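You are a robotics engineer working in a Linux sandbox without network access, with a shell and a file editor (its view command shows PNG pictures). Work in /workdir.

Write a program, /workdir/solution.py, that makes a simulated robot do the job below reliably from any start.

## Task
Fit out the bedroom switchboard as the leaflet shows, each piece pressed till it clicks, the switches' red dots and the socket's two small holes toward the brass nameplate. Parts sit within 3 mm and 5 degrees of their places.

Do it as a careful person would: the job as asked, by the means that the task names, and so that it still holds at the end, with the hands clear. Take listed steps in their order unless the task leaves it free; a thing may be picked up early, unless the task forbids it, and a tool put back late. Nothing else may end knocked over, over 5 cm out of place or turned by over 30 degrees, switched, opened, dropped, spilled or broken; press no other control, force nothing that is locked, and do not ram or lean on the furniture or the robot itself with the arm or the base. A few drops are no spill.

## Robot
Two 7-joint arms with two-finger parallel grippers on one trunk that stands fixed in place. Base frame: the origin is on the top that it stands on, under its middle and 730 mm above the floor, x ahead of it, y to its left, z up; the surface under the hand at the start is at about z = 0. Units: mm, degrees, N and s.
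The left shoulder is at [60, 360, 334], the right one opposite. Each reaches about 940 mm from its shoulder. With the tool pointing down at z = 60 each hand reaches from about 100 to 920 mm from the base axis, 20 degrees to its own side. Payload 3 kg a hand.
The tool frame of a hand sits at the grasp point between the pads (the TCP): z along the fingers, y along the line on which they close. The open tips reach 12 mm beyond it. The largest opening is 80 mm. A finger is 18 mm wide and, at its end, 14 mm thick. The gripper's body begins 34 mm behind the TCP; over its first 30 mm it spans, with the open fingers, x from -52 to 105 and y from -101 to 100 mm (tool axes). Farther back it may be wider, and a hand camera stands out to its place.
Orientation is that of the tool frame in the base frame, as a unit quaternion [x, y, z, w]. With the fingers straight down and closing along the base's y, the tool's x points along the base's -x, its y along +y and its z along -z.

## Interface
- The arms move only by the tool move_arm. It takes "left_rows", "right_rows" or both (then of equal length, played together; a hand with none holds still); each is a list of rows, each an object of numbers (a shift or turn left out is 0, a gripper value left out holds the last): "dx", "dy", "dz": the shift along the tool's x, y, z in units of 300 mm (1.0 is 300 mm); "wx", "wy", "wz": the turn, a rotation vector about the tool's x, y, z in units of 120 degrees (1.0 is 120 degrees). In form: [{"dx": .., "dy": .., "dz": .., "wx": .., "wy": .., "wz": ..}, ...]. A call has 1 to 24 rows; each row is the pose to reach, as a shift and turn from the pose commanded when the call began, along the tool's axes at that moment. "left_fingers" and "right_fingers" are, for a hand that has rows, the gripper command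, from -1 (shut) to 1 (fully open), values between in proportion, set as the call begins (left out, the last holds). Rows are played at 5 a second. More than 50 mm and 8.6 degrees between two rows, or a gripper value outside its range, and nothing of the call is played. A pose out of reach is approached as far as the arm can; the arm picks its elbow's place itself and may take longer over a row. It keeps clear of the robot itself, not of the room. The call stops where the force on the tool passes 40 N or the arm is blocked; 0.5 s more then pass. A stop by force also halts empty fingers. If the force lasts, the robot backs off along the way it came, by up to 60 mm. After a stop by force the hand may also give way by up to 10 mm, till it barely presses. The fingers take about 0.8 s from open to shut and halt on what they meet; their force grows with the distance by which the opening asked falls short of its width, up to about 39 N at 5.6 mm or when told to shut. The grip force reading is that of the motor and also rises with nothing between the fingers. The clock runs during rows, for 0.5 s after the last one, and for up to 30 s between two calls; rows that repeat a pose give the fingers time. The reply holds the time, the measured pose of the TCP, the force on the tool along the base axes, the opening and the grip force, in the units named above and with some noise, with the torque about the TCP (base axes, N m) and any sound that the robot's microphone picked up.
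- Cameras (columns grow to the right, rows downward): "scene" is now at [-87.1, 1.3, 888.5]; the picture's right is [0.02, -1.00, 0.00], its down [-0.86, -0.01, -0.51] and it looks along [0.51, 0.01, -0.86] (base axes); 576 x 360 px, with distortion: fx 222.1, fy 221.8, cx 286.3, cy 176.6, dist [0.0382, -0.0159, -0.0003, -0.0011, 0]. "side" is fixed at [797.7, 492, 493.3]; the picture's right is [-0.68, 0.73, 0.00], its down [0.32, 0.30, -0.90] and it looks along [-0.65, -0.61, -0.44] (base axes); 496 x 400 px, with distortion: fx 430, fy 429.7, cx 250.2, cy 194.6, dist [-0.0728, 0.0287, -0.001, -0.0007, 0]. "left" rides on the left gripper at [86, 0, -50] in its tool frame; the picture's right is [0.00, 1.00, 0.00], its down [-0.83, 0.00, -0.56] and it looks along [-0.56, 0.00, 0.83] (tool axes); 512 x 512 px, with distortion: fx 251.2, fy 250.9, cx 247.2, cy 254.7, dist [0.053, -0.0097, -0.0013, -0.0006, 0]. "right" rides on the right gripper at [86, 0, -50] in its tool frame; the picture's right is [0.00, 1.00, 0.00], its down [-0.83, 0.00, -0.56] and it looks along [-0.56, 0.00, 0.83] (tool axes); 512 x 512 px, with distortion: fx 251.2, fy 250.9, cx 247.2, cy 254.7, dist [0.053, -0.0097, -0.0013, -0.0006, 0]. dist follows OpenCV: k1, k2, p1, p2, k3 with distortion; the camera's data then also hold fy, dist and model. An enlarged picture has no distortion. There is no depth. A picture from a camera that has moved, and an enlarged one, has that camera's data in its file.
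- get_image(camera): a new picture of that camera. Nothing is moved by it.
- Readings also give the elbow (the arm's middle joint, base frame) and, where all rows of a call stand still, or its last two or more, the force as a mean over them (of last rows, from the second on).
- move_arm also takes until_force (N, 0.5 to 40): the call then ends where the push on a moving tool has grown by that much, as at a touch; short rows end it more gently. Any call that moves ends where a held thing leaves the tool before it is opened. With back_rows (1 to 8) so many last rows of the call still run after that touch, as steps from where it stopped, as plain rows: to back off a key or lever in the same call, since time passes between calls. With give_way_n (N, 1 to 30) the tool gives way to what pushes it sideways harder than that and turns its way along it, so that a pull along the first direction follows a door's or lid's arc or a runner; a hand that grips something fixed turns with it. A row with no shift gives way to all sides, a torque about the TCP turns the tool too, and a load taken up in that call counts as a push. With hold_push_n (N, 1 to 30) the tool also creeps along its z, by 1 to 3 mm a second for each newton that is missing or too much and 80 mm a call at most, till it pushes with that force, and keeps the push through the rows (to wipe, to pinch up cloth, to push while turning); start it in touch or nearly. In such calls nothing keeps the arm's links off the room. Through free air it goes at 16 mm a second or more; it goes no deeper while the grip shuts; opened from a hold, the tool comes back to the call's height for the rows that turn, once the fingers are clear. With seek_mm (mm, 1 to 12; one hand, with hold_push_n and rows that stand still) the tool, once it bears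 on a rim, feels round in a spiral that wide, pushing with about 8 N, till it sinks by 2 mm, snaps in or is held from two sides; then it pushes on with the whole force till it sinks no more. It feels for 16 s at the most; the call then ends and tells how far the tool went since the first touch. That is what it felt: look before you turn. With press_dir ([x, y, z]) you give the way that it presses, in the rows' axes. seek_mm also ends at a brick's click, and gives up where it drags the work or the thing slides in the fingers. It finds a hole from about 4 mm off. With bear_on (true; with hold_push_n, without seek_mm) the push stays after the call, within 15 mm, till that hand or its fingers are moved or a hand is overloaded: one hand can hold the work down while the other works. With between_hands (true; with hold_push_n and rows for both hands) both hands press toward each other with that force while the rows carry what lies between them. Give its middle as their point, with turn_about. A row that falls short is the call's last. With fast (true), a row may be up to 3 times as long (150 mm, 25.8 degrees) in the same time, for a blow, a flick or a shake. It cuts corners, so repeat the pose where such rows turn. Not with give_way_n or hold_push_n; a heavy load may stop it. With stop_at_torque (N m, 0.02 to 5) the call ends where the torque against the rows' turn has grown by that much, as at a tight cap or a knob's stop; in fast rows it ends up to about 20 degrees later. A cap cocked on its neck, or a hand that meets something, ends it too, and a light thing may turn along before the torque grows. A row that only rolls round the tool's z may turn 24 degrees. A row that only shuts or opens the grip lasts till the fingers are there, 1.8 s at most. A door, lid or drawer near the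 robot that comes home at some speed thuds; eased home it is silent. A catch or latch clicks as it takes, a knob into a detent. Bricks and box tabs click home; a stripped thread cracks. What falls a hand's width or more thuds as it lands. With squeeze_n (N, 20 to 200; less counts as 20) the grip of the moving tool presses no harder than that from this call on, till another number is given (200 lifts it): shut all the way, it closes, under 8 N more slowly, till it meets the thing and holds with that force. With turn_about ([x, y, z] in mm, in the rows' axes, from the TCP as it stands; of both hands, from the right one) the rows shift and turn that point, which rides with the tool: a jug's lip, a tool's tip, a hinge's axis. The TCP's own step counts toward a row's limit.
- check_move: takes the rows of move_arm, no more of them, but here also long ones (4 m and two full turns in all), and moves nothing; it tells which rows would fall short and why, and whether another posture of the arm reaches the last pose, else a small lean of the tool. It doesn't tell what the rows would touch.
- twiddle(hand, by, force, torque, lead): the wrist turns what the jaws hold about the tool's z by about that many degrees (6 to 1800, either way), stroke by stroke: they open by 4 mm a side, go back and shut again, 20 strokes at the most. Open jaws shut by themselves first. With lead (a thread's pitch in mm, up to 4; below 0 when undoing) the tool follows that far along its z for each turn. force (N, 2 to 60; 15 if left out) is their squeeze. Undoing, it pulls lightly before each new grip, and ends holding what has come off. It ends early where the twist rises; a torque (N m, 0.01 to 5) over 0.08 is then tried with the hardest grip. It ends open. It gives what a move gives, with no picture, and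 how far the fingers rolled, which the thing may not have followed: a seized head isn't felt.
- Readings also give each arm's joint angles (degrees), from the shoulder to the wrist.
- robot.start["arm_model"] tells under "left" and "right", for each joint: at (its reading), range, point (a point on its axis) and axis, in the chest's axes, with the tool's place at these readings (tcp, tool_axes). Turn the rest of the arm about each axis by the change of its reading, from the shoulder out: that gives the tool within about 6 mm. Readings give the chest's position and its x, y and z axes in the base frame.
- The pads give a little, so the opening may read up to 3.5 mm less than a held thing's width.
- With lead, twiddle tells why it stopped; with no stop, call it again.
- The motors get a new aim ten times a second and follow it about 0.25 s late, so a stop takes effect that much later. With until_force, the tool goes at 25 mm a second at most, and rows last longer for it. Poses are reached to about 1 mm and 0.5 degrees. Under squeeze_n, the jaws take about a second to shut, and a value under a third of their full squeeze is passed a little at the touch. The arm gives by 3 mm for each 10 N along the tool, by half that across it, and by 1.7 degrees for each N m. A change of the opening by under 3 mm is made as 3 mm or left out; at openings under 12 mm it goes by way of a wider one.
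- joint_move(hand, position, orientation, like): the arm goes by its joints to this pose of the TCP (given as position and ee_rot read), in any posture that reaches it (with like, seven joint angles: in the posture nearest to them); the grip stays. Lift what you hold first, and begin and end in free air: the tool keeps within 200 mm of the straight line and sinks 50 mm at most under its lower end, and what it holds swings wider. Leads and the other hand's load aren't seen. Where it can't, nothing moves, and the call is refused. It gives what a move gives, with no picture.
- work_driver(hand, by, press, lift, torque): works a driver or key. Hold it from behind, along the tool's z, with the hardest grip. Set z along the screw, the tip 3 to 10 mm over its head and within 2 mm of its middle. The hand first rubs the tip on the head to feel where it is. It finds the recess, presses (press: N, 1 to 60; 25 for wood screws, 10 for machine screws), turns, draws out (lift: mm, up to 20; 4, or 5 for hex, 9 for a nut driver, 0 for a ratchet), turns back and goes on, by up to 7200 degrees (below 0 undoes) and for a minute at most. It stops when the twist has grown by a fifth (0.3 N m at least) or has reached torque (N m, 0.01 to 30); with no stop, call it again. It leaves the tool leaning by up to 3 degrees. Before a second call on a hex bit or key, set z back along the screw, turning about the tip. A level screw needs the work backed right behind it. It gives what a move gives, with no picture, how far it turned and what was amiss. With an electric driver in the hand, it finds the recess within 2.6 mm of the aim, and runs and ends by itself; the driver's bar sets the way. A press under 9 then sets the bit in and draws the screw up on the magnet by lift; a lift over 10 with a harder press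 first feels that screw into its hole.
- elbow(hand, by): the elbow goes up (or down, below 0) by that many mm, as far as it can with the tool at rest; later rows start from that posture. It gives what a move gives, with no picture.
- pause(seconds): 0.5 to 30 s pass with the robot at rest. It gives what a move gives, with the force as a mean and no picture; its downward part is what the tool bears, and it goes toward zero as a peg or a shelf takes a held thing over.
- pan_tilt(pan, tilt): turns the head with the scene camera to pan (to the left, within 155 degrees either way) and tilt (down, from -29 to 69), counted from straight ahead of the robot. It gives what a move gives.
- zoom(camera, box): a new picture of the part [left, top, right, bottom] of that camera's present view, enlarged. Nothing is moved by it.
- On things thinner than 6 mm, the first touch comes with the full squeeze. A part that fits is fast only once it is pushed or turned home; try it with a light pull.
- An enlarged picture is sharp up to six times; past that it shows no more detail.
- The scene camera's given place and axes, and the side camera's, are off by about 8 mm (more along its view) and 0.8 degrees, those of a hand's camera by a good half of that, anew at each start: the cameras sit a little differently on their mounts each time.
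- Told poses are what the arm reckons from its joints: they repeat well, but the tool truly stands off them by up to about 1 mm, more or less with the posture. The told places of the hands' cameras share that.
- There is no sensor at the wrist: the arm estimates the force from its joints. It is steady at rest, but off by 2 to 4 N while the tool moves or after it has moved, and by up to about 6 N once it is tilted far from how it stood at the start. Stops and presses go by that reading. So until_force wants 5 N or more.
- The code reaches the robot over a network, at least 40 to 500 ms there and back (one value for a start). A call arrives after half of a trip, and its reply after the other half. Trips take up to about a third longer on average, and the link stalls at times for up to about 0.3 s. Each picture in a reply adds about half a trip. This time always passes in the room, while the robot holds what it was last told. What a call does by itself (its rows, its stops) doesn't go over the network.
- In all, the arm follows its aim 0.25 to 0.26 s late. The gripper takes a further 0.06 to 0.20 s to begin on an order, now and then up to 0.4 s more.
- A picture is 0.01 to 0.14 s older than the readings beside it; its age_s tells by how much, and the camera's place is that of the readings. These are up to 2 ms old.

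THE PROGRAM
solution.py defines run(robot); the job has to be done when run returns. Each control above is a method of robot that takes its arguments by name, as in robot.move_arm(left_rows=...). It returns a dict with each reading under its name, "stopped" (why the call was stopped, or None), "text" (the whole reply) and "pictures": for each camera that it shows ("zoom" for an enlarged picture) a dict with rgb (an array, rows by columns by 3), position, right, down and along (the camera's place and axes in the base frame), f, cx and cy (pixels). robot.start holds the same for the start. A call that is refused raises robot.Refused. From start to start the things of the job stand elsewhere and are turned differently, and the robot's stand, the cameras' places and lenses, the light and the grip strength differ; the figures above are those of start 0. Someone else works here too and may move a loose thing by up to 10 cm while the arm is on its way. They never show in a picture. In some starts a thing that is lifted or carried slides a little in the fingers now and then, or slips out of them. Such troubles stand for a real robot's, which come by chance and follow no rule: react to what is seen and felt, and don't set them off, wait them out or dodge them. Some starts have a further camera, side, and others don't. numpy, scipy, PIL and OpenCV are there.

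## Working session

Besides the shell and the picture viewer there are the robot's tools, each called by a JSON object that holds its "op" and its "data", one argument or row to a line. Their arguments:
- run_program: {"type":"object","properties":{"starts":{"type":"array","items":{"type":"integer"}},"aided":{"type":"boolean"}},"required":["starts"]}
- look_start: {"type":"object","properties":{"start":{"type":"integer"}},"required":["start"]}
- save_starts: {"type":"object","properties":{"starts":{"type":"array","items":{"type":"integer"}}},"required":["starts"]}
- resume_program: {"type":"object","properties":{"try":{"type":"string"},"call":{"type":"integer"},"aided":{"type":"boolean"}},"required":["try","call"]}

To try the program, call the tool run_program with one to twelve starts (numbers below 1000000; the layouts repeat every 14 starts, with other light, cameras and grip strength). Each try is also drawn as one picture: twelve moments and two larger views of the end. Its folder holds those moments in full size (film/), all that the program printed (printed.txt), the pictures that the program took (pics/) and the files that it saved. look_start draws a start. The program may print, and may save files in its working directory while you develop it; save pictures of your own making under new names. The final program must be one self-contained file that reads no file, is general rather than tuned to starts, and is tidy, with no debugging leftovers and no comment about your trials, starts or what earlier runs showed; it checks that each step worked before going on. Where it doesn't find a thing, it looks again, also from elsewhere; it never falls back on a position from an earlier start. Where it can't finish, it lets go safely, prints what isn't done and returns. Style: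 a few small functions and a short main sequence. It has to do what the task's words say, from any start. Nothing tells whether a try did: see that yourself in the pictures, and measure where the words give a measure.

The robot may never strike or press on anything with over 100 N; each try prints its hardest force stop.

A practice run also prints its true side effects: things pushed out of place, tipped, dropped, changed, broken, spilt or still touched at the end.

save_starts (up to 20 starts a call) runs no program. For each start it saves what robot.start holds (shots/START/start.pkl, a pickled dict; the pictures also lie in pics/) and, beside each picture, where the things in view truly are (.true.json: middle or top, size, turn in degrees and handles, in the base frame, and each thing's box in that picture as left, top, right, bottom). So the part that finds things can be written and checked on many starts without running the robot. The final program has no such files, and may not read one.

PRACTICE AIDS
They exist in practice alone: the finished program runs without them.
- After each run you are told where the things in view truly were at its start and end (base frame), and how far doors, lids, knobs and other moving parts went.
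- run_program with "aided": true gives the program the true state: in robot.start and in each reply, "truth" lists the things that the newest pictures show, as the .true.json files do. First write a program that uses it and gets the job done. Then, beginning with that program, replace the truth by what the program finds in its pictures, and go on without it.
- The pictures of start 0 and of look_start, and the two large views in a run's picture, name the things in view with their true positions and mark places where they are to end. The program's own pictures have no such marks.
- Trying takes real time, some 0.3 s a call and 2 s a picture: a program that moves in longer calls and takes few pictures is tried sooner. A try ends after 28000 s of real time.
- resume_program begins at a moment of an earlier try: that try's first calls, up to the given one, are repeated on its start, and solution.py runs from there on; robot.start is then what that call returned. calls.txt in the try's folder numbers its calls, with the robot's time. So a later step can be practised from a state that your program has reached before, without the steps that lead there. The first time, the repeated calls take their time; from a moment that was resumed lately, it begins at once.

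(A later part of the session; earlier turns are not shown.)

```bash
cd /workdir && cat src/c_vision.py src/d_arm.py
```

```text
# ---------------------------------------------------------------- seeing

def camera_pose(picture):
    axes = np.c_[picture["right"], picture["down"], picture["along"]]
    return rigid(Rotation.from_matrix(axes), picture["position"])


def tone(rgb):
    return np.sqrt(np.float32(rgb) / 255)


class View:
    """An undistorted picture, its camera, and the solids in the way (base frame)."""

    def __init__(self, picture, mount, blockers):
        self.image = cv2.GaussianBlur(tone(picture["rgb"]), (0, 0), 1.0)
        self.f, self.centre = picture["f"], np.array([picture["cx"], picture["cy"]])
        self.told = camera_pose(picture)
        self.camera = self.told @ mount
        self.blockers = blockers

    def pixels(self, points, camera=None):
        seen = apply(inv(self.camera if camera is None else camera), points)
        return self.f * seen[..., :2] / np.maximum(seen[..., 2:], 5) + self.centre

    def on_level(self, pixel, z):
        ray = self.camera[:3, :3] @ np.r_[(pixel - self.centre) / self.f, 1]
        return self.camera[:3, 3] + ray * (z - self.camera[2, 3]) / ray[2]

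    def sample(self, pixels):
        return cv2.remap(self.image, np.float32(pixels), None, cv2.INTER_LINEAR, borderMode=cv2.BORDER_REPLICATE)

    def inside(self, pixels):
        return ((pixels > 6) & (pixels < np.array(self.image.shape[1::-1]) - 7)).all(-1)


def hidden(points, eye, planes):
    """Which of the points lie behind the convex solid, seen from the eye?"""
    ends = points + (eye - points) / norm(eye - points, axis=1)[:, None]
    a = planes[:, :3] @ eye + planes[:, 3] - 0.25
    b = ends @ planes[:, :3].T + planes[:, 3] - 0.25
    t = a / np.where(a == b, 1e-9, a - b)
    return np.where(a >= b, t, 0).max(1).clip(0) < np.where(a < b, t, 1).min(1).clip(max=1)


def rim(view, shape, T):
    """Evenly spaced points (thing's frame) on a shape's outline, with their outward normals."""
    ahead = apply(inv(view.camera) @ T, shape.points)[:, 2] - 15
    if ahead.max() < 5:
        return np.zeros((0, 3)), np.zeros((0, 2))
    a, b = np.nonzero((ahead[:, None] > 0) & (ahead < 0))
    t = (ahead[a] / (ahead[a] - ahead[b]))[:, None]
    points = np.vstack([shape.points[ahead > 0], shape.points[a] * (1 - t) + shape.points[b] * t])
    corners, depth = view.pixels(apply(T, points)), apply(inv(view.camera) @ T, points)[:, 2]
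    a = cv2.convexHull(np.float32(corners), returnPoints=False)[:, 0]
    b = np.roll(a, -1)
    side = corners[b] - corners[a]
    length = norm(side, axis=1) + 1e-9
    run = np.r_[0, np.cumsum(length)]
    number = int(np.clip(run[-1] / 7, 16, 1500))
    along = (np.arange(number) + 0.5) * run[-1] / number
    k = np.searchsorted(run, along) - 1
    t = (along - run[k]) / length[k]
    t = (t * depth[a[k]] / (t * depth[a[k]] + (1 - t) * depth[b[k]]))[:, None]
    return points[a[k]] * (1 - t) + points[b[k]] * t, side[k, ::-1] * (1, -1) / length[k, None]


def outline(view, shapes, T):
    """The visible outline: points (thing's frame), normals in the picture, and whose they are."""
    rims = [(*rim(view, shape, T), k) for k, shape in enumerate(shapes) if shape.weight]
    points, normals = (np.vstack([r[i] for r in rims]) for i in (0, 1))
    owner = np.concatenate([np.full(len(r[0]), r[2]) for r in rims])
    eye = view.camera[:3, 3]
    seen = view.inside(view.pixels(apply(T, points)))
    for k, shape in enumerate(shapes):
        if shape.planes is not None:
            test = seen & (owner != k)
            seen[test] = ~hidden(points[test], apply(inv(T), eye), shape.planes)
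    for shape in view.blockers:
        if shape.planes is not None:
            seen[seen] = ~hidden(apply(T, points[seen]), eye, shape.planes)
    return points[seen], normals[seen], owner[seen]


@dataclass
class Match:
    """Points of an outline and the picture's edges next to them."""
    points: np.ndarray
    normals: np.ndarray
    owner: np.ndarray
    edges: np.ndarray
    weight: np.ndarray
    scale: float            # pixels per mm

    def gaps(self, view, T, camera=None):
        return ((view.pixels(apply(T, self.points), camera) - self.edges) * self.normals).sum(1) / self.scale


def match(view, shapes, T, reach):
    """Find the best edge within `reach` mm across each point of the outline."""
    points, normals, owner = outline(view, shapes, T)
    if len(points) < 12:
        raise Setback("too little of the thing is in view")
    pixels = view.pixels(apply(T, points))
    scale = view.f / np.median(apply(inv(view.camera) @ T, points)[:, 2])
    span = max(3, int(reach * scale))
    steps = np.arange(-span - 2, span + 3)
    lines = pixels[:, None] + steps[:, None] * normals[:, None]
    profile = sum(view.sample(lines + k * normals[:, None, ::-1] * (1, -1)) for k in (-2, 0, 2)) / 3
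    slope = profile[:, 2:] - profile[:, :-2]
    strength = norm(slope, axis=2)
    strength[np.array([s.shade for s in shapes])[owner, None] * slope.sum(2) > 0] *= 0.2
    before, at, after = strength[:, :-2], strength[:, 1:-1], strength[:, 2:]
    merit = (at >= np.maximum(np.maximum(before, after), 0.02)) * at / (at + 0.06)
    best = np.arange(len(points)), (merit * np.exp(-(steps[2:-2] / span) ** 2)).argmax(1)
    shift = (before - after)[best] / (2 * (before - 2 * at + after)[best] - 1e-9)
    edges = pixels + (steps[2:-2][best[1]] + shift.clip(-0.5, 0.5))[:, None] * normals
    weight = merit[best] * np.array([s.weight for s in shapes])[owner]
    return Match(points, normals, owner, edges, weight, scale)


def tint_gap(seen, colour):
    """How far a seen tone is from a paint's hue, allowing for glare."""
    paints = tone([np.add(colour, glare * np.subtract(255, colour)) for glare in (0, 0.15, 0.3, 0.5)])
    return norm(seen / norm(seen) - paints / norm(paints, axis=1)[:, None], axis=1).min()


def support(view, shapes, T):
    """From 0 to 1: how well the picture bears out the thing, each of its marks included."""
    m = match(view, shapes, T, 1.5)
    good = (m.weight > 0) & (abs(m.gaps(view, T)) < max(0.5, 1.2 / m.scale))
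    inner = view.sample((m.edges - max(2, 1.3 * m.scale) * m.normals)[None])[0]
    scores = [good.mean()]
    for k, shape in enumerate(shapes):
        own = m.owner == k
        if shape.mark and own.sum() >= 8:
            scores += [good[own].mean() + 0.2, 1.6 - 5 * tint_gap(np.median(inner[own], axis=0), shape.colour)]
    return min(scores)


def refine(view, shapes, guess, slack, axes, start):
    """Shift and turn the guess, by about `slack` along and about `axes`, till its outline meets the edges."""
    def moved(x):
        return axes @ twist(x * slack) @ inv(axes) @ guess

    x = start / slack
    for reach in np.geomspace(np.clip(slack[:3].max(), 1.5, 4), 0.8, 6):
        m = match(view, shapes, moved(x), reach)
        gaps = m.gaps(view, moved(x))
        rates = np.array([m.gaps(view, moved(x + 0.01 * unit)) - gaps for unit in np.eye(6)]) / 0.01
        step = np.zeros(6)
        for tolerance in reach / np.array([1, 2, 3, 4]):
            weight = m.weight ** 2 / (1 + ((gaps + step @ rates) / tolerance) ** 2)
            weight *= (1500 * m.scale / view.f) ** 2 / (weight.sum() + 1e-9)
            step = -np.linalg.solve(rates * weight @ rates.T + np.eye(6), rates * weight @ gaps + x)
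        x = x + step
    return moved(x)


def fit(view, shapes, guess, slack, axes=None):
    """The best supported pose near the guess, and its support."""
    slack = np.array(slack, float)
    axes = pose(*apply(guess, cloud(shapes).mean(0))) if axes is None else axes
    ladders = [5 * np.arange(-(size // 5), size // 5 + 1) for size in slack]
    best = guess, 0.0
    for start in sorted(product(*ladders), key=lambda start: norm(start / slack))[:49]:
        try:
            T = refine(view, shapes, guess, slack, axes, np.array(start))
            best = max(best, (T, support(view, shapes, T)), key=lambda found: found[1])
        except Setback:
            continue
        if best[1] > 0.88:
            break
    return best


def best_fit(view, shapes, guesses, turns, slack):
    """The best of the fits from several guesses, each tried at several turns."""
    best = None, -1
    for guess, turn in product(guesses, turns):
        best = max(best, fit(view, shapes, guess @ pose(yaw=turn), slack), key=lambda found: found[1])
        if best[1] > 0.93:
            break
    return best


def traits(image):
    """Mostly hue, which shadows leave alone, and a little brightness."""
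    length = norm(image, axis=2, keepdims=True) + 0.05
    return np.float32(np.dstack([image / length, 0.2 * length]))


def sketch(view, shapes, T, middle, ground, shrink):
    """The thing as it would look round that pixel on a rim of ground, and the mask of what is drawn."""
    corners = [(view.pixels(apply(T, shape.points)) - middle) / shrink for shape in shapes]
    half = abs(np.vstack(corners)).max(0).astype(int) + 4
    size = 2 * half + 1
    paint, mask = np.full((*3 * size[::-1], 3), ground, np.uint8), np.zeros(size[::-1], np.uint8)
    heights = [apply(T, shape.points)[:, 2] for shape in shapes]
    for k in np.argsort([z.max() for z in heights], kind="stable"):
        spots, top = np.int32(3 * (corners[k] + half + 0.5)), heights[k] >= heights[k].max() - 6
        cv2.fillConvexPoly(mask, cv2.convexHull(spots // 3), 1)
        cv2.fillConvexPoly(paint, cv2.convexHull(spots), np.multiply(shapes[k].colour, 0.55))
        cv2.fillConvexPoly(paint, cv2.convexHull(spots[top]), shapes[k].colour)
    paint = cv2.GaussianBlur(cv2.resize(tone(paint), size, interpolation=cv2.INTER_AREA), (0, 0), 0.6)
    return traits(paint), np.float32(cv2.dilate(mask, np.ones((5, 5), np.uint8)))


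def sightings(view, shapes, rest, ground, number, span):
    """The likeliest poses, with their scores, of a thing that lies as `rest` somewhere in the view."""
    points = cloud(shapes, rest)
    middle = points.min(0) + np.ptp(points, axis=0) * (0.5, 0.5, 0.85)
    shrink, step = (4, 4) if np.ptp(points) > 150 else (2, 15)
    image = traits(cv2.resize(view.image, None, fx=1 / shrink, fy=1 / shrink, interpolation=cv2.INTER_AREA))
    pad, tile = 150, 64
    scores, yaws = np.full(image.shape[:2], -1.0), np.zeros(image.shape[:2])
    image = cv2.copyMakeBorder(image, pad, pad, pad, pad, cv2.BORDER_REPLICATE)

    def placed(pixel, yaw):
        return pose(*view.on_level(pixel, middle[2]), yaw) @ pose(*-middle) @ rest

    for row, column, yaw in product(range(0, len(scores), tile), range(0, len(scores.T), tile), range(0, span, step)):
        pixel = shrink * (np.array([column, row]) + tile / 2)
        paint, mask = sketch(view, shapes, placed(pixel, yaw), pixel, ground, shrink)
        best = scores[row:row + tile, column:column + tile]
        top, left = np.array([row, column]) + pad - np.array(mask.shape) // 2
        crop = image[top:top + len(mask) + len(best) - 1, left:left + len(mask.T) + len(best.T) - 1]
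        score = np.nan_to_num(cv2.matchTemplate(crop, paint, cv2.TM_CCOEFF_NORMED, mask=mask), posinf=0, neginf=0)
        yaws[row:row + tile, column:column + tile][score > best] = yaw
        np.maximum(best, score, out=best)
    found = []
    for _ in range(number):
        row, column = np.unravel_index(scores.argmax(), scores.shape)
        found.append((scores[row, column], placed(shrink * np.array([column + 0.5, row + 0.5]) - 0.5, yaws[row, column])))
        cv2.circle(scores, (int(column), int(row)), 9, -1, -1)
    return found
# ---------------------------------------------------------------- the arms

TRAVEL = 135        # height of the grasp point on its way across the table


def finger_shapes(opening):
    tips = [block(18, 14, -11, 12, y=side * (opening / 2 + 7.5)) for side in (-1, 1)]
    roots = [np.vstack([block(19, 11, -11, -11, y=side * (opening / 2 + 9)),
                        block(22, 22, -45, -45, y=side * (opening / 2 + 20))]) for side in (-1, 1)]
    return [Shape(points, BLACK) for points in tips + roots]


class Arm:
    def __init__(self, robot, side):
        self.robot, self.side, self.sign = robot, side, 1 if side == "left" else -1
        start = robot.start
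        self.shoulder = np.add(start["chest position"], start["arm_model"][side]["point"][0])
        self.read(start)
        self.aim = self.at                                  # the pose last commanded
        self.lens = start["pictures"][side]
        self.eye = inv(self.at) @ camera_pose(self.lens)    # the camera in the tool's frame
        self.mount = np.eye(4)                              # how the camera truly sits, from that
        self.parked = False
        self.clicked = False

    def read(self, reply):
        self.at = rigid(Rotation.from_quat(reply[self.side + "_ee_rot"]), reply[self.side + "_position"])
        self.opening = reply[self.side + "_width"]
        self.force = np.array(reply[self.side + "_contact_force"])

    def play(self, poses, opening=None, **options):
        """Pass through these poses; True if nothing stopped the hand."""
        if opening is not None:
            options[self.side + "_fingers"] = float(np.clip(opening / 40 - 1, -1, 1))
        self.parked = False
        for k in range(0, len(poses), 24):
            steps = [untwist(inv(self.aim) @ T) / np.repeat([300, 120], 3) for T in poses[k:k + 24]]
            rows = [dict(zip(("dx", "dy", "dz", "wx", "wy", "wz"), step.tolist())) for step in steps]
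            reply = self.robot.move_arm(**{self.side + "_rows": rows}, **options)
            self.read(reply)
            self.clicked |= any(sound in str(reply.get("heard")) for sound in ("snap", "click"))
            self.aim = self.at if reply["stopped"] else poses[k:k + 24][-1]
            if reply["stopped"]:
                return False
        return True

    def swing(self, T):
        """The hand's heading from its arm's direction, within what the wrist can turn, and that direction."""
        out = T[:2, 3] - self.shoulder[:2]
        bearing = np.degrees(np.arctan2(out[1], out[0]))
        low = -226 if self.sign > 0 else -134
        return (heading(T) - bearing - low) % 360 + low, bearing

    def wrist(self, T):
        """The wrist's centre, from the shoulder."""
        flange = T[:3, 3] - 207 * T[:3, 2] - self.shoulder
        out = flange * (1, 1, 0)
        out -= (out @ T[:3, 2]) * T[:3, 2]
        return flange - 88 * out / norm(out)

    def reaches(self, T):
        wrist = self.wrist(T)
        return norm(wrist[:2]) > 222 and norm(wrist) < 690 and -190 < self.sign * self.swing(T)[0] < 100

    def path(self, A, B, step=40):
        """Poses from A to B that keep the wrist off the shoulder and within its turn."""
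        turn = sum(self.swing(B)) - sum(self.swing(A))
        rest = untwist(inv(A) @ pose(yaw=-turn) @ B)[3:]

        def on_way(t):
            T = pose(yaw=t * turn) @ A @ twist(np.r_[0, 0, 0, t * rest])
            T[:3, 3] = (1 - t) * A[:3, 3] + t * B[:3, 3]
            wrist = self.wrist(T)[:2]
            room = min(norm(self.wrist(A)[:2]), norm(self.wrist(B)[:2]), 230)
            T[:2, 3] += wrist / norm(wrist) * max(0, room - norm(wrist))
            return T

        times = np.linspace(0, 1, 60)
        poses = [on_way(t) for t in times]
        gaps = [untwist(inv(P) @ Q) for P, Q in zip(poses, poses[1:])]
        run = np.cumsum([0] + [max(norm(g[:3]) / step, norm(g[3:]) / 7) for g in gaps])
        marks = np.linspace(0, run[-1], int(run[-1]) + 2)[1:-1]
        return [on_way(t) for t in np.interp(marks, run, times)] + [B]

    def travel(self, T, opening=None):
        """Up, across and down to T."""
        up, over = (raised(P, max(0, TRAVEL - P[2, 3])) for P in (self.aim, T))
        legs = [self.path(A, B) for A, B in ((self.aim, up), (up, over), (over, T)) if not near(A, B, 0.1, 0.1)]
        if not self.play(sum(legs, []) + [T], opening) or not near(self.at, T, 5, 3):
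            raise Setback(f"the {self.side} hand did not get where it was sent")

    def feel(self, T, force=8, step=5):
        """Go straight to T, gently; False if the hand met something on the way."""
        return self.play(self.path(self.aim, T, step) + [T], until_force=force)

    def settle(self, T):
        """Bring the hand to a pose close by, as exactly as it goes."""
        self.play(self.path(self.aim, T, 4) + [T] * 2)
        for _ in range(3):
            if not near(self.at, T, 0.5, 0.3):
                aim = T @ inv(self.at) @ self.aim
                self.play(self.path(self.aim, aim, 4) + [aim])

    def park(self):
        if not self.parked:
            self.travel(hand_pose(self.shoulder[0] + 200, self.shoulder[1] + self.sign * 330, 260, self.sign * 30))
            self.parked = True

    def grip(self, opening):
        self.play([self.aim] * 5, opening)

    def look(self, points=None, margin=8):
        """A picture enlarged on these points (base frame), or all that the camera sees."""
        size = np.array(self.lens["rgb"].shape[1::-1])
        low, high = np.zeros(2), size
        if points is not None:
            seen = apply(inv(self.at @ self.eye @ self.mount), points)
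            pixels = self.lens["f"] * seen[:, :2] / seen[:, 2:].clip(20) + (self.lens["cx"], self.lens["cy"])
            pad = margin * self.lens["f"] / max(np.median(seen[:, 2]), 20)
            low, high = (pixels.min(0) - pad).clip(0, size), (pixels.max(0) + pad).clip(0, size)
        side = min(max(*(high - low), 86), *size)
        corner = ((low + high - side) / 2).clip(0, size - side)
        reply = self.robot.zoom(camera=self.side, box=np.r_[corner, corner + side].tolist())
        return View(reply["pictures"]["zoom"], self.mount, [s.moved(self.at) for s in finger_shapes(self.opening)])
```

```bash
cd /workdir && cat src/e_plan.py src/f_job.py
```

```text
# ---------------------------------------------------------------- planning

CELL = 2            # the table is mapped in square cells, rows along y and columns along x
PLAN = np.dstack(np.meshgrid(np.arange(-100, 800, CELL), np.arange(-800, 800, CELL)))


def cells(points):
    return np.int32(np.round((points[:, :2] - PLAN[0, 0]) / CELL)).clip(0, np.array(PLAN.shape[1::-1]) - 1)


def under(heights, points):
    return heights[tuple(cells(points).T[::-1])]


def ground_seen(view):
    """Heights of the trays (green, 8 mm thick) and of the leaflet (white, leaning back) in a view."""
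    pixels = view.pixels(np.dstack([PLAN, np.full(PLAN.shape[:2], 4)]))
    red, green, blue = (view.sample(pixels) * view.inside(pixels)[..., None]).transpose(2, 0, 1)
    heights = np.zeros(PLAN.shape[:2], np.float32)
    for blob in blobs(green > 1.12 * red, 5):
        cv2.fillConvexPoly(heights, cv2.convexHull(blob), 8)
    for blob in blobs((blue > 0.86 * red) & (green < 1.05 * red) & (PLAN[..., 0] > 420) & (heights == 0), 21):
        x, y, width, length = cv2.boundingRect(blob)
        if length * CELL > 150:
            heights[y:y + length, x:] = 1.5 * CELL * np.arange(len(heights.T) - x) + 15
    return heights


def blobs(mask, thinnest):
    mask = cv2.morphologyEx(np.uint8(mask), cv2.MORPH_CLOSE, np.ones((3, 3)))
    mask = cv2.morphologyEx(mask, cv2.MORPH_OPEN, np.ones((thinnest, thinnest)))
    outlines = cv2.findContours(mask, cv2.RETR_EXTERNAL, cv2.CHAIN_APPROX_SIMPLE)[0]
    return [blob for blob in outlines if cv2.contourArea(blob) * CELL ** 2 > 3000]


def relief(heights, shapes, T):
    """The map of heights with one more thing on it."""
    for shape in shapes:
        points, patch = apply(T, shape.points), np.zeros_like(heights)
        cv2.fillConvexPoly(patch, cv2.convexHull(cells(points)), points[:, 2].max())
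        heights = np.maximum(heights, patch)
    return heights


def lattice(*spans, pitch=5):
    return np.array(list(product(*(np.linspace(a, b, int((b - a) / pitch) + 2) for a, b in spans))))


FINGER = np.vstack([lattice((-9, 9), (0, 14), (-11, 12)), lattice((-11, 11), (4, 26), (-34, -11))])
BODY = np.vstack([lattice((-32, 32), (-101, 101), (-34, -34)), lattice((-32, 32), (-101, 101), (-100, -40), pitch=12),
                  lattice((-52, 105), (-22, 22), (-34, -34)), lattice((-52, 105), (-22, 22), (-75, -40), pitch=12),
                  lattice((-55, 55), (-55, 55), (-260, -110), pitch=25)])

# How a piece is held: its grip's middle, how low the finger tips may be at the seat, the width for each heading.
WIDE, NARROW = {0: 45, 90: 45, 180: 45, 270: 45}, {0: 45, 90: 22.3, 180: 45, 270: 22.3}
HANDLES = {"socket": (26, 22, WIDE), "regulator": (26, 22, WIDE), "indicator": (26, 22, NARROW),
           "bell": (26, 22, NARROW), "switch": (26, 22, NARROW), "frame": (4.5, 1.8, {0: 60, 180: 60}),
           "knob": (8, 2.5, dict.fromkeys(range(0, 360, 30), 29.7)), "light": (26, 24, {90: 36.2, 270: 36.2})}
SPARE = 14          # how much wider than a piece the fingers open


@dataclass(eq=False)
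class Grip:
    arm: Arm
    tool: np.ndarray        # the tool's pose in the piece's frame
    width: float
    cost: float
    seating: float          # the further cost of seating the piece with it; None where that can't be


@dataclass(eq=False)
class Place:
    pose: np.ndarray
    cost: float = 0
    is_seat: bool = False


def grips(kind, arms):
    middle, floor, widths = HANDLES[kind]
    found = []
    for arm, yaw, lean, x in product(arms, widths, np.arange(-180, 180, 7.5), (0, -25, 25, -50, 50)):
        if x and kind != "frame":
            continue
        frame = hand_pose(x, 0, middle, yaw, lean)
        cost = abs(x) / 20 + (widths[yaw] < 25)
        found.append(Grip(arm, frame @ pose(z=-4), widths[yaw], cost, None))
        if abs(lean) < 56:
            back = 12 + (floor - middle + 9 * abs(np.sin(np.radians(lean)))) / np.cos(np.radians(lean))
            seating = None if kind == "switch" and abs(lean) > 15 else (lean / 15) ** 2
            found.append(Grip(arm, frame @ pose(z=-back), widths[yaw], cost + 0.3, seating))
    return found


def workable(grip, place, shapes, heights, arms):
    """Can the hand hold the piece at that place and open there, touching nothing else?"""
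    tool = place.pose @ grip.tool
    if not grip.arm.reaches(tool):
        return False
    finger = FINGER + (0, (grip.width + SPARE) / 2, 0)
    fingers, body = apply(tool, np.vstack([finger, finger * (1, -1, 1)])), apply(tool, BODY)
    if (fingers[:, 2] < under(heights, fingers) + 1).any() or (body[:, 2] < under(heights, body) + 5).any():
        return False
    for arm in arms:
        if norm(body[:, :2] - arm.shoulder[:2], axis=1).min() < (92 if arm is grip.arm else 125):
            return False
    own = apply(inv(place.pose), body)
    return not any((own @ s.planes[:, :3].T + s.planes[:, 3] < 2).all(1).any() for s in shapes if s.planes is not None)


def route(start, choices, places, shapes, heights, arms):
    """The cheapest chain of place, grip, place, ... from the start to a seat, and its cost."""
    order, reached = count(), set()
    queue = [(0, next(order), [Place(start)])]
    while queue:
        cost, _, chain = heappop(queue)
        last = chain[-1]
        pair = chain[-2:] if isinstance(last, Place) else chain[:-3:-1]
        if last in reached or len(chain) > 1 and not workable(*pair, shapes, heights, arms):
            continue
        reached.add(last)
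        if isinstance(last, Place) and last.is_seat:
            return cost, chain
        for step in choices if isinstance(last, Place) else places:
            grip, place = (step, last) if isinstance(last, Place) else (last, step)
            upright = -place.pose[2, :3] @ grip.tool[:3, 2]
            level = abs(place.pose[2, :3] @ grip.tool[:3, 1]) < 0.2
            if step not in reached and level and upright > 0.53 and not (place.is_seat and grip.seating is None):
                extra = step.cost + 10 * (1 - upright) + (grip.seating if place.is_seat else 0)
                heappush(queue, (cost + extra, next(order), chain + [step]))
    return np.inf, None


# ---------------------------------------------------------------- the job

@dataclass(eq=False)
class Piece:
    kind: str
    pose: np.ndarray


@dataclass
class Load:
    """What a hand holds."""
    kind: str
    grip: Grip
    pose: np.ndarray        # the piece in the tool's frame

    def tool_for(self, T):
        return T @ inv(self.pose)

    def where(self):
        return self.grip.arm.at @ self.pose


class Job:
    def __init__(self, robot):
        self.arms = [Arm(robot, "left"), Arm(robot, "right")]
        self.grips = {kind: grips(kind, self.arms) for kind in SHAPES}
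        self.ground = np.zeros(PLAN.shape[:2], np.float32)
        self.board = None       # the switchboard's pose
        self.loose = []         # the pieces that have been found and not yet fitted
        self.done = 0           # how many of STEPS are done
        self.load = None

    def use(self, arm):
        for other in self.arms:
            if other is not arm:
                other.park()
        return arm

    # ------------------------------------------------------------ finding things

    def lookout(self, x, y):
        arm = self.use(self.arms[int(y < -100)])
        arm.travel(hand_pose(x, y, 250, 0, 20), 80)
        return arm, arm.look()

    def find_board(self):
        shapes = board_shapes(self.done)
        for x, y in ((370, -30), (340, 110), (340, -170), (430, -30)):
            arm, view = self.lookout(x, y)
            slack, sure = (6, 6, 4, 1, 1, 2), 0
            if self.board is not None:
                T, sure = fit(view, shapes, self.board, slack)
            if sure < 0.85:
                guesses = [T for _, T in sightings(view, shapes, pose(), WOOD, 3, 360)]
                T, sure = best_fit(view, shapes, guesses, (0, 180), slack)
                T, sure = best_fit(arm.look(cloud(shapes, T)), shapes, [T], (0, 180), slack)
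            if sure > 0.7:
                self.board = pose(*T[:2, 3], 0, heading(T))
                return view
        raise Setback("the switchboard was not found")

    def calibrate(self, arm):
        """Work out how the hand's camera sits from views of the board with the hand turned."""
        shapes, seen = board_shapes(self.done), []

        def misfit(x):
            T = pose(x[6], x[7], 0, x[8])
            gaps = [m.weight * m.gaps(view, T, view.told @ twist(x[:6])) for view, m in seen]
            return np.concatenate(gaps + [0.1 * x[:3], 0.5 * x[3:6]])

        x = np.r_[np.zeros(6), self.board[:2, 3], heading(self.board)]
        self.use(arm)
        for ahead, z, yaw, lean in ((130, 200, 0, 20), (70, 160, 55, 0), (50, 150, 115, 0), (50, 150, 180, 0)):
            arm.travel(hand_pose(self.board[0, 3] + ahead, self.board[1, 3], z, -arm.sign * yaw, lean), 80)
            view = arm.look(cloud(shapes, self.board), 15)
            T, sure = fit(view, shapes, self.board, (15, 15, 4, 1, 1, 2))
            if sure > 0.8:
                seen.append((view, match(view, shapes, T, 1)))
                x = least_squares(misfit, x, loss="soft_l1", f_scale=0.3).x
                arm.mount, self.board = twist(x[:6]), pose(x[6], x[7], 0, x[8])
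        if len(seen) < 3 or np.median(abs(misfit(x))) > 0.25:
            arm.mount = np.eye(4)
            raise Setback(f"the {arm.side} camera could not be calibrated")

    def missing(self, kind):
        return sum(k == kind for k, _ in STEPS[self.done:]) - sum(piece.kind == kind for piece in self.loose)

    def is_taken(self, T):
        taken = [piece.pose for piece in self.loose if piece.kind != "frame"]
        taken += [self.board @ seat for _, seat in STEPS[:self.done]]
        return any(norm((T - other)[:2, 3]) < 15 for other in taken)

    def search(self, arm, view, kind, rest, ground):
        shapes, turns = SHAPES[kind], ALIKE.get(kind, (0,))
        for score, T in sightings(view, shapes, rest, ground, self.missing(kind) + 3, 180):
            if score < 0.35 or not self.missing(kind) or self.is_taken(T):
                continue
            T, sure = best_fit(view, shapes, [T], turns, (3, 3, 3, 1, 1, 6))
            if sure > 0.5:
                T, sure = best_fit(arm.look(cloud(shapes, T), 12), shapes, [T], turns, (3, 3, 3, 1, 1, 4))
                if sure > 0.66:
                    self.loose.append(Piece(kind, T))

    def survey(self):
        """Find the board and every piece that is still to be fitted."""
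        self.loose = []
        self.ground = ground_seen(self.find_board())
        for on_trays, lookouts in ((True, ((370, 290), (380, -360))),
                                   (False, ((370, -30), (370, 290), (380, -360), (420, 480), (420, -520)))):
            for x, y in lookouts:
                if not on_trays and not any(self.missing(kind) for kind in SHAPES):
                    return
                arm, view = self.lookout(x, y)
                self.ground = np.maximum(self.ground, ground_seen(view))
                for kind in SHAPES:
                    if self.missing(kind):
                        self.search(arm, view, kind, pose(z=8 + STAND.get(kind, 0)), MAT)
                    if self.missing(kind) and not on_trays:
                        self.search(arm, view, kind, pose(), WOOD)

    # ------------------------------------------------------------ choosing a move

    def heights(self, without=None):
        heights = relief(self.ground, board_shapes(self.done), self.board)
        for piece in self.loose:
            if piece is not without:
                heights = relief(heights, SHAPES[piece.kind], piece.pose)
        return cv2.dilate(heights, np.ones((3, 3)))

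    def spots(self, kind, heights):
        """Free, flat places in front of the board where a piece may be set down."""
        found = []
        points = cloud(SHAPES[kind])
        footprint = lattice(*zip(points.min(0)[:2] - 12, points.max(0)[:2] + 12), (0, 0))
        for x, y, turn in product((310, 345, 380), range(-240, 300, 60), (0, 90, 180, 270)):
            T = pose(x, y, 0, heading(self.board) + turn)
            below = under(heights, apply(T, footprint))
            if np.ptp(below) == 0 and below[0] <= 8 and kind != "light":
                found.append(Place(raised(T, below[0]), 7 + abs(x - 345) / 70 + abs(y - self.board[1, 3]) / 200))
        return found

    def next_move(self):
        """The piece to take, the grip, and the place to bring it to."""
        kind, seat = STEPS[self.done]
        seats = [Place(self.board @ seat @ pose(yaw=turn), 0, True) for turn in SAME.get(kind, (0, 180))]
        options = []
        for piece in self.loose:
            if piece.kind == kind:
                heights = self.heights(piece)
                places = seats + self.spots(kind, heights)
                options.append((*route(piece.pose, self.grips[kind], places, SHAPES[kind], heights, self.arms), piece))
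        _, chain, piece = min(options, key=lambda option: option[0], default=(0, None, None))
        if chain is None:
            raise Setback(f"no {kind} was found within reach")
        return piece, chain[1], chain[2]

    # ------------------------------------------------------------ handling

    def pick(self, piece, grip):
        """Take the piece up; False if it lies so differently that the move has to be planned anew."""
        arm, shapes, planned = self.use(grip.arm), SHAPES[piece.kind], piece.pose
        arm.travel(raised(piece.pose @ grip.tool, 65), grip.width + SPARE)
        for height, slack in ((65, (6, 6, 4, 0.5, 0.5, 4)), (7, (2, 2, 3, 0.5, 0.5, 2))):
            if height < 65 and not arm.feel(raised(piece.pose @ grip.tool, height)):
                raise Setback(f"the hand met something on its way down to the {piece.kind}")
            view = arm.look(cloud(shapes, piece.pose), 12)
            piece.pose, sure = best_fit(view, shapes, [piece.pose], ALIKE.get(piece.kind, (0,)), slack)
            if sure < 0.6:
                raise Setback(f"the {piece.kind} is not where it was")
            if not near(piece.pose, planned, 15, 15):
                return False
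        if not arm.feel(piece.pose @ grip.tool):
            raise Setback(f"the hand met something beside the {piece.kind}")
        if not near(arm.at, piece.pose @ grip.tool, 1, 1):
            arm.settle(piece.pose @ grip.tool)
        arm.grip(0)
        held = inv(arm.at) @ piece.pose
        self.load = Load(piece.kind, grip, pose(y=-(held @ grip.tool)[1, 3]) @ held)
        self.loose.remove(piece)
        self.check_load(arm.look(cloud(shapes, piece.pose), 10), (1, 1, 1, 1, 0.5, 2))
        return True

    def check_load(self, view, slack=(1, 0.3, 1, 0.3, 1, 0.3)):
        """See how the piece sits in the fingers now."""
        load, arm = self.load, self.load.grip.arm
        if abs(arm.opening + 1 - load.grip.width) > 4:
            raise Setback(f"the {load.kind} is not between the fingers")
        T, sure = fit(view, SHAPES[load.kind], load.where(), slack, arm.at)
        if sure < 0.8:
            slid, surer = fit(view, SHAPES[load.kind], load.where(), (10, 0.5, 10, 0.5, 10, 0.5), arm.at)
            if surer > sure + 0.1:
                T, sure = slid, surer
        if sure < 0.5:
            raise Setback(f"the {load.kind} does not sit in the fingers as it should")
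        load.pose = inv(arm.at) @ T

    def release(self):
        arm = self.load.grip.arm
        arm.grip(max(arm.opening, self.load.grip.width) + SPARE)
        self.load = None
        arm.play(arm.path(arm.aim, raised(arm.aim, 45), 12))

    def set_down(self, T):
        load, arm = self.load, self.load.grip.arm
        arm.travel(load.tool_for(raised(T, 20)))
        self.check_load(arm.look(cloud(SHAPES[load.kind], load.where()), 10))
        if arm.feel(load.tool_for(raised(T, 4))):
            arm.feel(load.tool_for(raised(T, -4)), 6, 1.5)
        self.loose.append(Piece(load.kind, T))
        self.release()

    def line_up(self, seat, slack):
        """One picture of the held piece and the board below it; gives the seat's pose."""
        load, arm, shapes = self.load, self.load.grip.arm, board_shapes(self.done)
        held = SHAPES[load.kind]
        view = arm.look(np.vstack([cloud(held, load.where()), cloud(held, self.board @ seat)]), 22)
        fingers = view.blockers
        view.blockers = fingers + [shape.moved(self.board) for shape in shapes]
        self.check_load(view)
        view.blockers = fingers + [shape.moved(load.where()) for shape in held]
        T, sure = fit(view, shapes, self.board, slack, self.board @ seat)
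        if sure < 0.6:
            raise Setback("the switchboard is not where it was")
        self.board = T
        return T @ seat

    def insert(self, T):
        load, arm = self.load, self.load.grip.arm
        seat = inv(self.board) @ T
        entry = ENTRY.get(load.kind, 20)
        arm.travel(load.tool_for(raised(T, 90 - T[2, 3])))
        T = self.line_up(seat, (5, 5, 2, 0.3, 0.3, 1.5))
        for _ in range(4):
            arm.play(arm.path(arm.aim, load.tool_for(raised(T, max(entry + 5, load.where()[2, 3] - T[2, 3]))), 5))
            arm.feel(load.tool_for(raised(T, entry + 4)))
            T = self.line_up(seat, (2, 2, 1, 0.3, 0.3, 1))
            arm.settle(load.tool_for(raised(T, entry + 2)))
            arm.clicked = False
            print('   entry', untwist(inv(T) @ load.where()))
            arm.feel(raised(arm.aim, -entry - 2), 10, 2)
            print('   in', untwist(inv(T) @ load.where()))
            if load.where()[2, 3] - T[2, 3] < entry - 3:
                return self.press(T)
        raise Setback(f"the {load.kind} would not go in")

    def press(self, T):
        load, arm = self.load, self.load.grip.arm
        while not arm.clicked and (arm.aim @ load.pose)[2, 3] > T[2, 3] - 18:
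            pushed = arm.play([raised(arm.aim, -dz) for dz in (1, 2, 2)])
            print('   press', round(load.where()[2, 3] - T[2, 3], 1), arm.force, arm.clicked)
            if not pushed:
                break
        arm.play([raised(arm.aim, max(0, (arm.at - arm.aim)[2, 3]))])
        self.release()
        arm.look(cloud(SHAPES[load.kind], T), 25)
        if not arm.clicked:
            raise Setback(f"the {load.kind} did not click")
        self.done += 1

    def let_go(self):
        """Set down whatever a hand still holds."""
        if self.load is None:
            return
        load, arm = self.load, self.load.grip.arm
        if arm.opening > 5:
            heights = self.heights()
            places = [place for place in self.spots(load.kind, heights)
                      if workable(load.grip, place, SHAPES[load.kind], heights, self.arms)]
            if places:
                arm.travel(load.tool_for(raised(min(places, key=lambda place: place.cost).pose, 25)))
            arm.feel(raised(arm.aim, -arm.aim[2, 3]), 6, 3)
        self.release()


ENTRY = {"frame": 12, "knob": 10, "light": 15}


def run(robot):
    job = Job(robot)
    for arm in job.arms:
        arm.play(arm.path(arm.aim, raised(arm.aim, 50)))
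    job.find_board()
    for arm in job.arms[::-1]:
        job.calibrate(arm)
    setbacks, lost = 0, True
    while job.done < len(STEPS) and setbacks < 4:
        try:
            if lost:
                job.survey()
                lost = False
            piece, grip, place = job.next_move()
            if job.pick(piece, grip):
                (job.insert if place.is_seat else job.set_down)(place.pose)
        except (Setback, robot.Refused) as setback:
            print(f"Setback: {setback}.")
            setbacks, lost = setbacks + 1, True
            job.let_go()
    for arm in job.arms:
        arm.park()
    print("Done:", job.done)
```

```bash
cd /workdir && cat dev/rec.py dev/lib.py dev/show.py dev/build.sh
```

```text
# ---- recorder (development only)
import pickle as _pk, traceback as _tb, time as _time
np.set_printoptions(precision=1, suppress=True, linewidth=200)
LOG, TRUTH, NOW, TRACE = [], [None], [0, 0], []
def note(*a): TRACE.append(f'[{NOW[0]} t{NOW[1]:.0f}] ' + ' '.join(str(x) for x in a))
_print = print
def print(*a):
    note(*a)
    if not str(a[0]).startswith('   '): _print(f'[{NOW[0]}]', *a)
_view_init, _look, _fit = View.__init__, Arm.look, fit
def _init(self, picture, mount, blockers):
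    _view_init(self, picture, mount, blockers); self.picture = picture
View.__init__ = _init
def _rec_look(self, *a, **k):
    v = _look(self, *a, **k); v.n = len(LOG)
    pic = dict(v.picture); pic['jpg'] = cv2.imencode('.jpg', pic.pop('rgb'), [1, 97])[1]
    LOG.append(dict(picture=pic, mount=self.mount, at=self.at, opening=self.opening, side=self.side, fits=[], truth=TRUTH[0], call=NOW[0],
                    why='/'.join(f.name for f in _tb.extract_stack()[-3:-1])))
    return v
Arm.look = _rec_look
def _name(shapes): return next((k for k, s in SHAPES.items() if s is shapes), f'board{JOB[0].done}')
def fit(view, shapes, guess, slack, axes=None):
    T, sure = _fit(view, shapes, guess, slack, axes)
    e = LOG[view.n]
    e['fits'].append(dict(name=_name(shapes), guess=guess, T=T, sure=sure, slack=slack, axes=axes, blockers=[s.points for s in view.blockers[4:] if s.planes is not None]))
    if 'search' not in e['why'] and 'lookout' not in e['why']:
        A = pose(*guess[:3, 3]) if axes is None else axes
        note(f"  v{view.n} {e['why']} {_name(shapes)} sure {sure:.2f} moved", untwist(inv(A) @ T @ inv(guess) @ A), 'at', T[:3, 3], f'{heading(T):.1f}')
    return T, sure
JOB = [None]
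_job_init, _next = Job.__init__, Job.next_move
def _ji(self, robot): JOB[0] = self; _job_init(self, robot)
Job.__init__ = _ji
def _nm(self):
    SNAPS.append(dict(call=NOW[0], done=self.done, board=self.board, loose=[(p.kind, p.pose) for p in self.loose], ground=np.float16(self.ground),
                      arms=[{k: v for k, v in a.__dict__.items() if k != 'robot'} for a in self.arms]))
    piece, grip, place = out = _next(self); W = piece.pose @ grip.tool
    note('MOVE', piece.kind, piece.pose[:3, 3], grip.arm.side, f'w{grip.width} yaw {heading(W):.0f} lean {np.degrees(np.arcsin(W[2, 0])):.0f} ->',
         'seat' if place.is_seat else place.pose[:3, 3], f'{heading(place.pose @ grip.tool):.0f}')
    return out
Job.next_move = _nm
ERR, SNAPS = [], []
_play = Arm.play
def _rec_play(self, poses, opening=None, **o):
    before = self.aim; ok = _play(self, poses, opening, **o)
    ERR.append(dict(call=NOW[0], side=self.side, before=before, aim=self.aim, at=self.at, ok=ok, n=len(poses), force=self.force, options=o, why='/'.join(f.name for f in _tb.extract_stack()[-3:-1])))
    return ok
Arm.play = _rec_play
class Spy:
    def __init__(s, r): s.r, s.start, s.Refused = r, r.start, r.Refused
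    def __getattr__(s, name):
        def call(**k):
            out = getattr(s.r, name)(**k); NOW[0] += 1; NOW[1] = out.get('time', NOW[1])
            if 'truth' in out: TRUTH[0] = out['truth']
            if out.get('stopped') or 'heard' in out:
                side = 'left' if 'left_rows' in k else 'right'
                note('    stopped:', (out.get('stopped') or '').replace('the force on the tool changed by as much as was asked', 'TOUCH').split('; the commanded')[0][11:150], '| heard:', out.get('heard'), out[side + '_position'], out[side + '_contact_force'], out[side + '_width'])
            return out
        return call
_run = run
def run(robot):
    t0 = _time.time()
    try: _run(Spy(robot))
    except Exception: print(_tb.format_exc()[-700:])
    finally:
        print(f'views {len(LOG)} sim {NOW[1]:.0f}s real {_time.time() - t0:.0f}s cpu {_time.process_time():.0f}s')
        _pk.dump(LOG, open('log.pkl', 'wb')); _pk.dump((ERR, SNAPS), open('state.pkl', 'wb')); open('trace.txt', 'w').write('\n'.join(TRACE) + '\n')
import glob, pickle, sys, time
exec(''.join(open(f).read() for f in sorted(glob.glob('/workdir/src/[a-z]_*.py'))))
np.set_printoptions(precision=2, suppress=True, linewidth=200)
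from PIL import Image
def load(run):
    return pickle.load(open(glob.glob(f'/workdir/runs/{run}/log.pkl')[0], 'rb'))
def view_of(e, mount=None):
    return View(e['picture'], e['mount'] if mount is None else mount, [s.moved(e['at']) for s in finger_shapes(e['opening'])])
def draw(e, v, items, size=None):
    im = np.ascontiguousarray(e['picture']['rgb']).copy()
    k = 1 if size is None else size / im.shape[0]
    im = cv2.resize(im, None, fx=k, fy=k, interpolation=cv2.INTER_CUBIC)
    for shapes, T in items:
        p, n, o = outline(v, shapes, T)
        for q in v.pixels(apply(T, p)):
            cv2.circle(im, tuple(np.int32(((q + .5) * k - .5) * 8)), 8, (255, 0, 255), -1, cv2.LINE_AA, 3)
    return im
def sheet(ims, path, cols=4, size=400, labels=None):
    ims = [cv2.resize(i, (size, size), interpolation=cv2.INTER_AREA) for i in ims]
    if labels:
        for i, l in zip(ims, labels): cv2.putText(i, str(l), (4, 16), 0, 0.5, (255, 255, 0), 1, cv2.LINE_AA)
    while len(ims) % cols: ims.append(np.zeros_like(ims[0]))
    Image.fromarray(np.vstack([np.hstack(ims[i:i + cols]) for i in range(0, len(ims), cols)])).save(path)
NAMES={'empty switchboard':'board','indicator module':'indicator','bell module':'bell','socket module':'socket','regulator module':'regulator','switch module':'switch','cover frame':'frame','fan knob':'knob','night light':'light'}
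_load=load
def load(run):
    L=_load(run)
    for e in L:
        if 'jpg' in e['picture']: e['picture']['rgb']=cv2.imdecode(e['picture']['jpg'],1)
    return L
def shapes_of(name): return board_shapes(int(name[5:])) if name.startswith('board') else SHAPES[name]
exec(open('/workdir/dev/lib.py').read())
L=load(sys.argv[1]); idx=eval(sys.argv[2]); cols=int(sys.argv[3]) if len(sys.argv)>3 else 4; size=int(sys.argv[4]) if len(sys.argv)>4 else 400
ims=[];lab=[]
for i in idx:
    e=L[i]; best={}
    for f in e['fits']:
        if f['sure']>=best.get(f['name'],{'sure':-1})['sure']: best[f['name']]=f
    im=e['picture']['rgb']
    for f in best.values():
        v=view_of(e); v.blockers+=[Shape(p,BLACK) for p in f['blockers']]
        im=draw(dict(picture=dict(rgb=im)),v,[(shapes_of(f['name']),f['T'])])
    ims.append(im); lab.append(f"{i} {e['why'].split('/')[-1]} "+' '.join(f"{k[:6]} {f['sure']:.2f}" for k,f in best.items()))
sheet(ims,'/workdir/pics/a.png',cols,size,lab)
#!/bin/sh
cd /workdir
if [ "$1" = final ]; then cat src/[a-z]_*.py > solution.py; else cat src/[a-z]_*.py $1 dev/rec.py > solution.py; fi
python3 -c "import ast;ast.parse(open('solution.py').read())" && wc -l solution.py
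```

```bash
cd /workdir && dev/build.sh
```

```text
1022 solution.py
```

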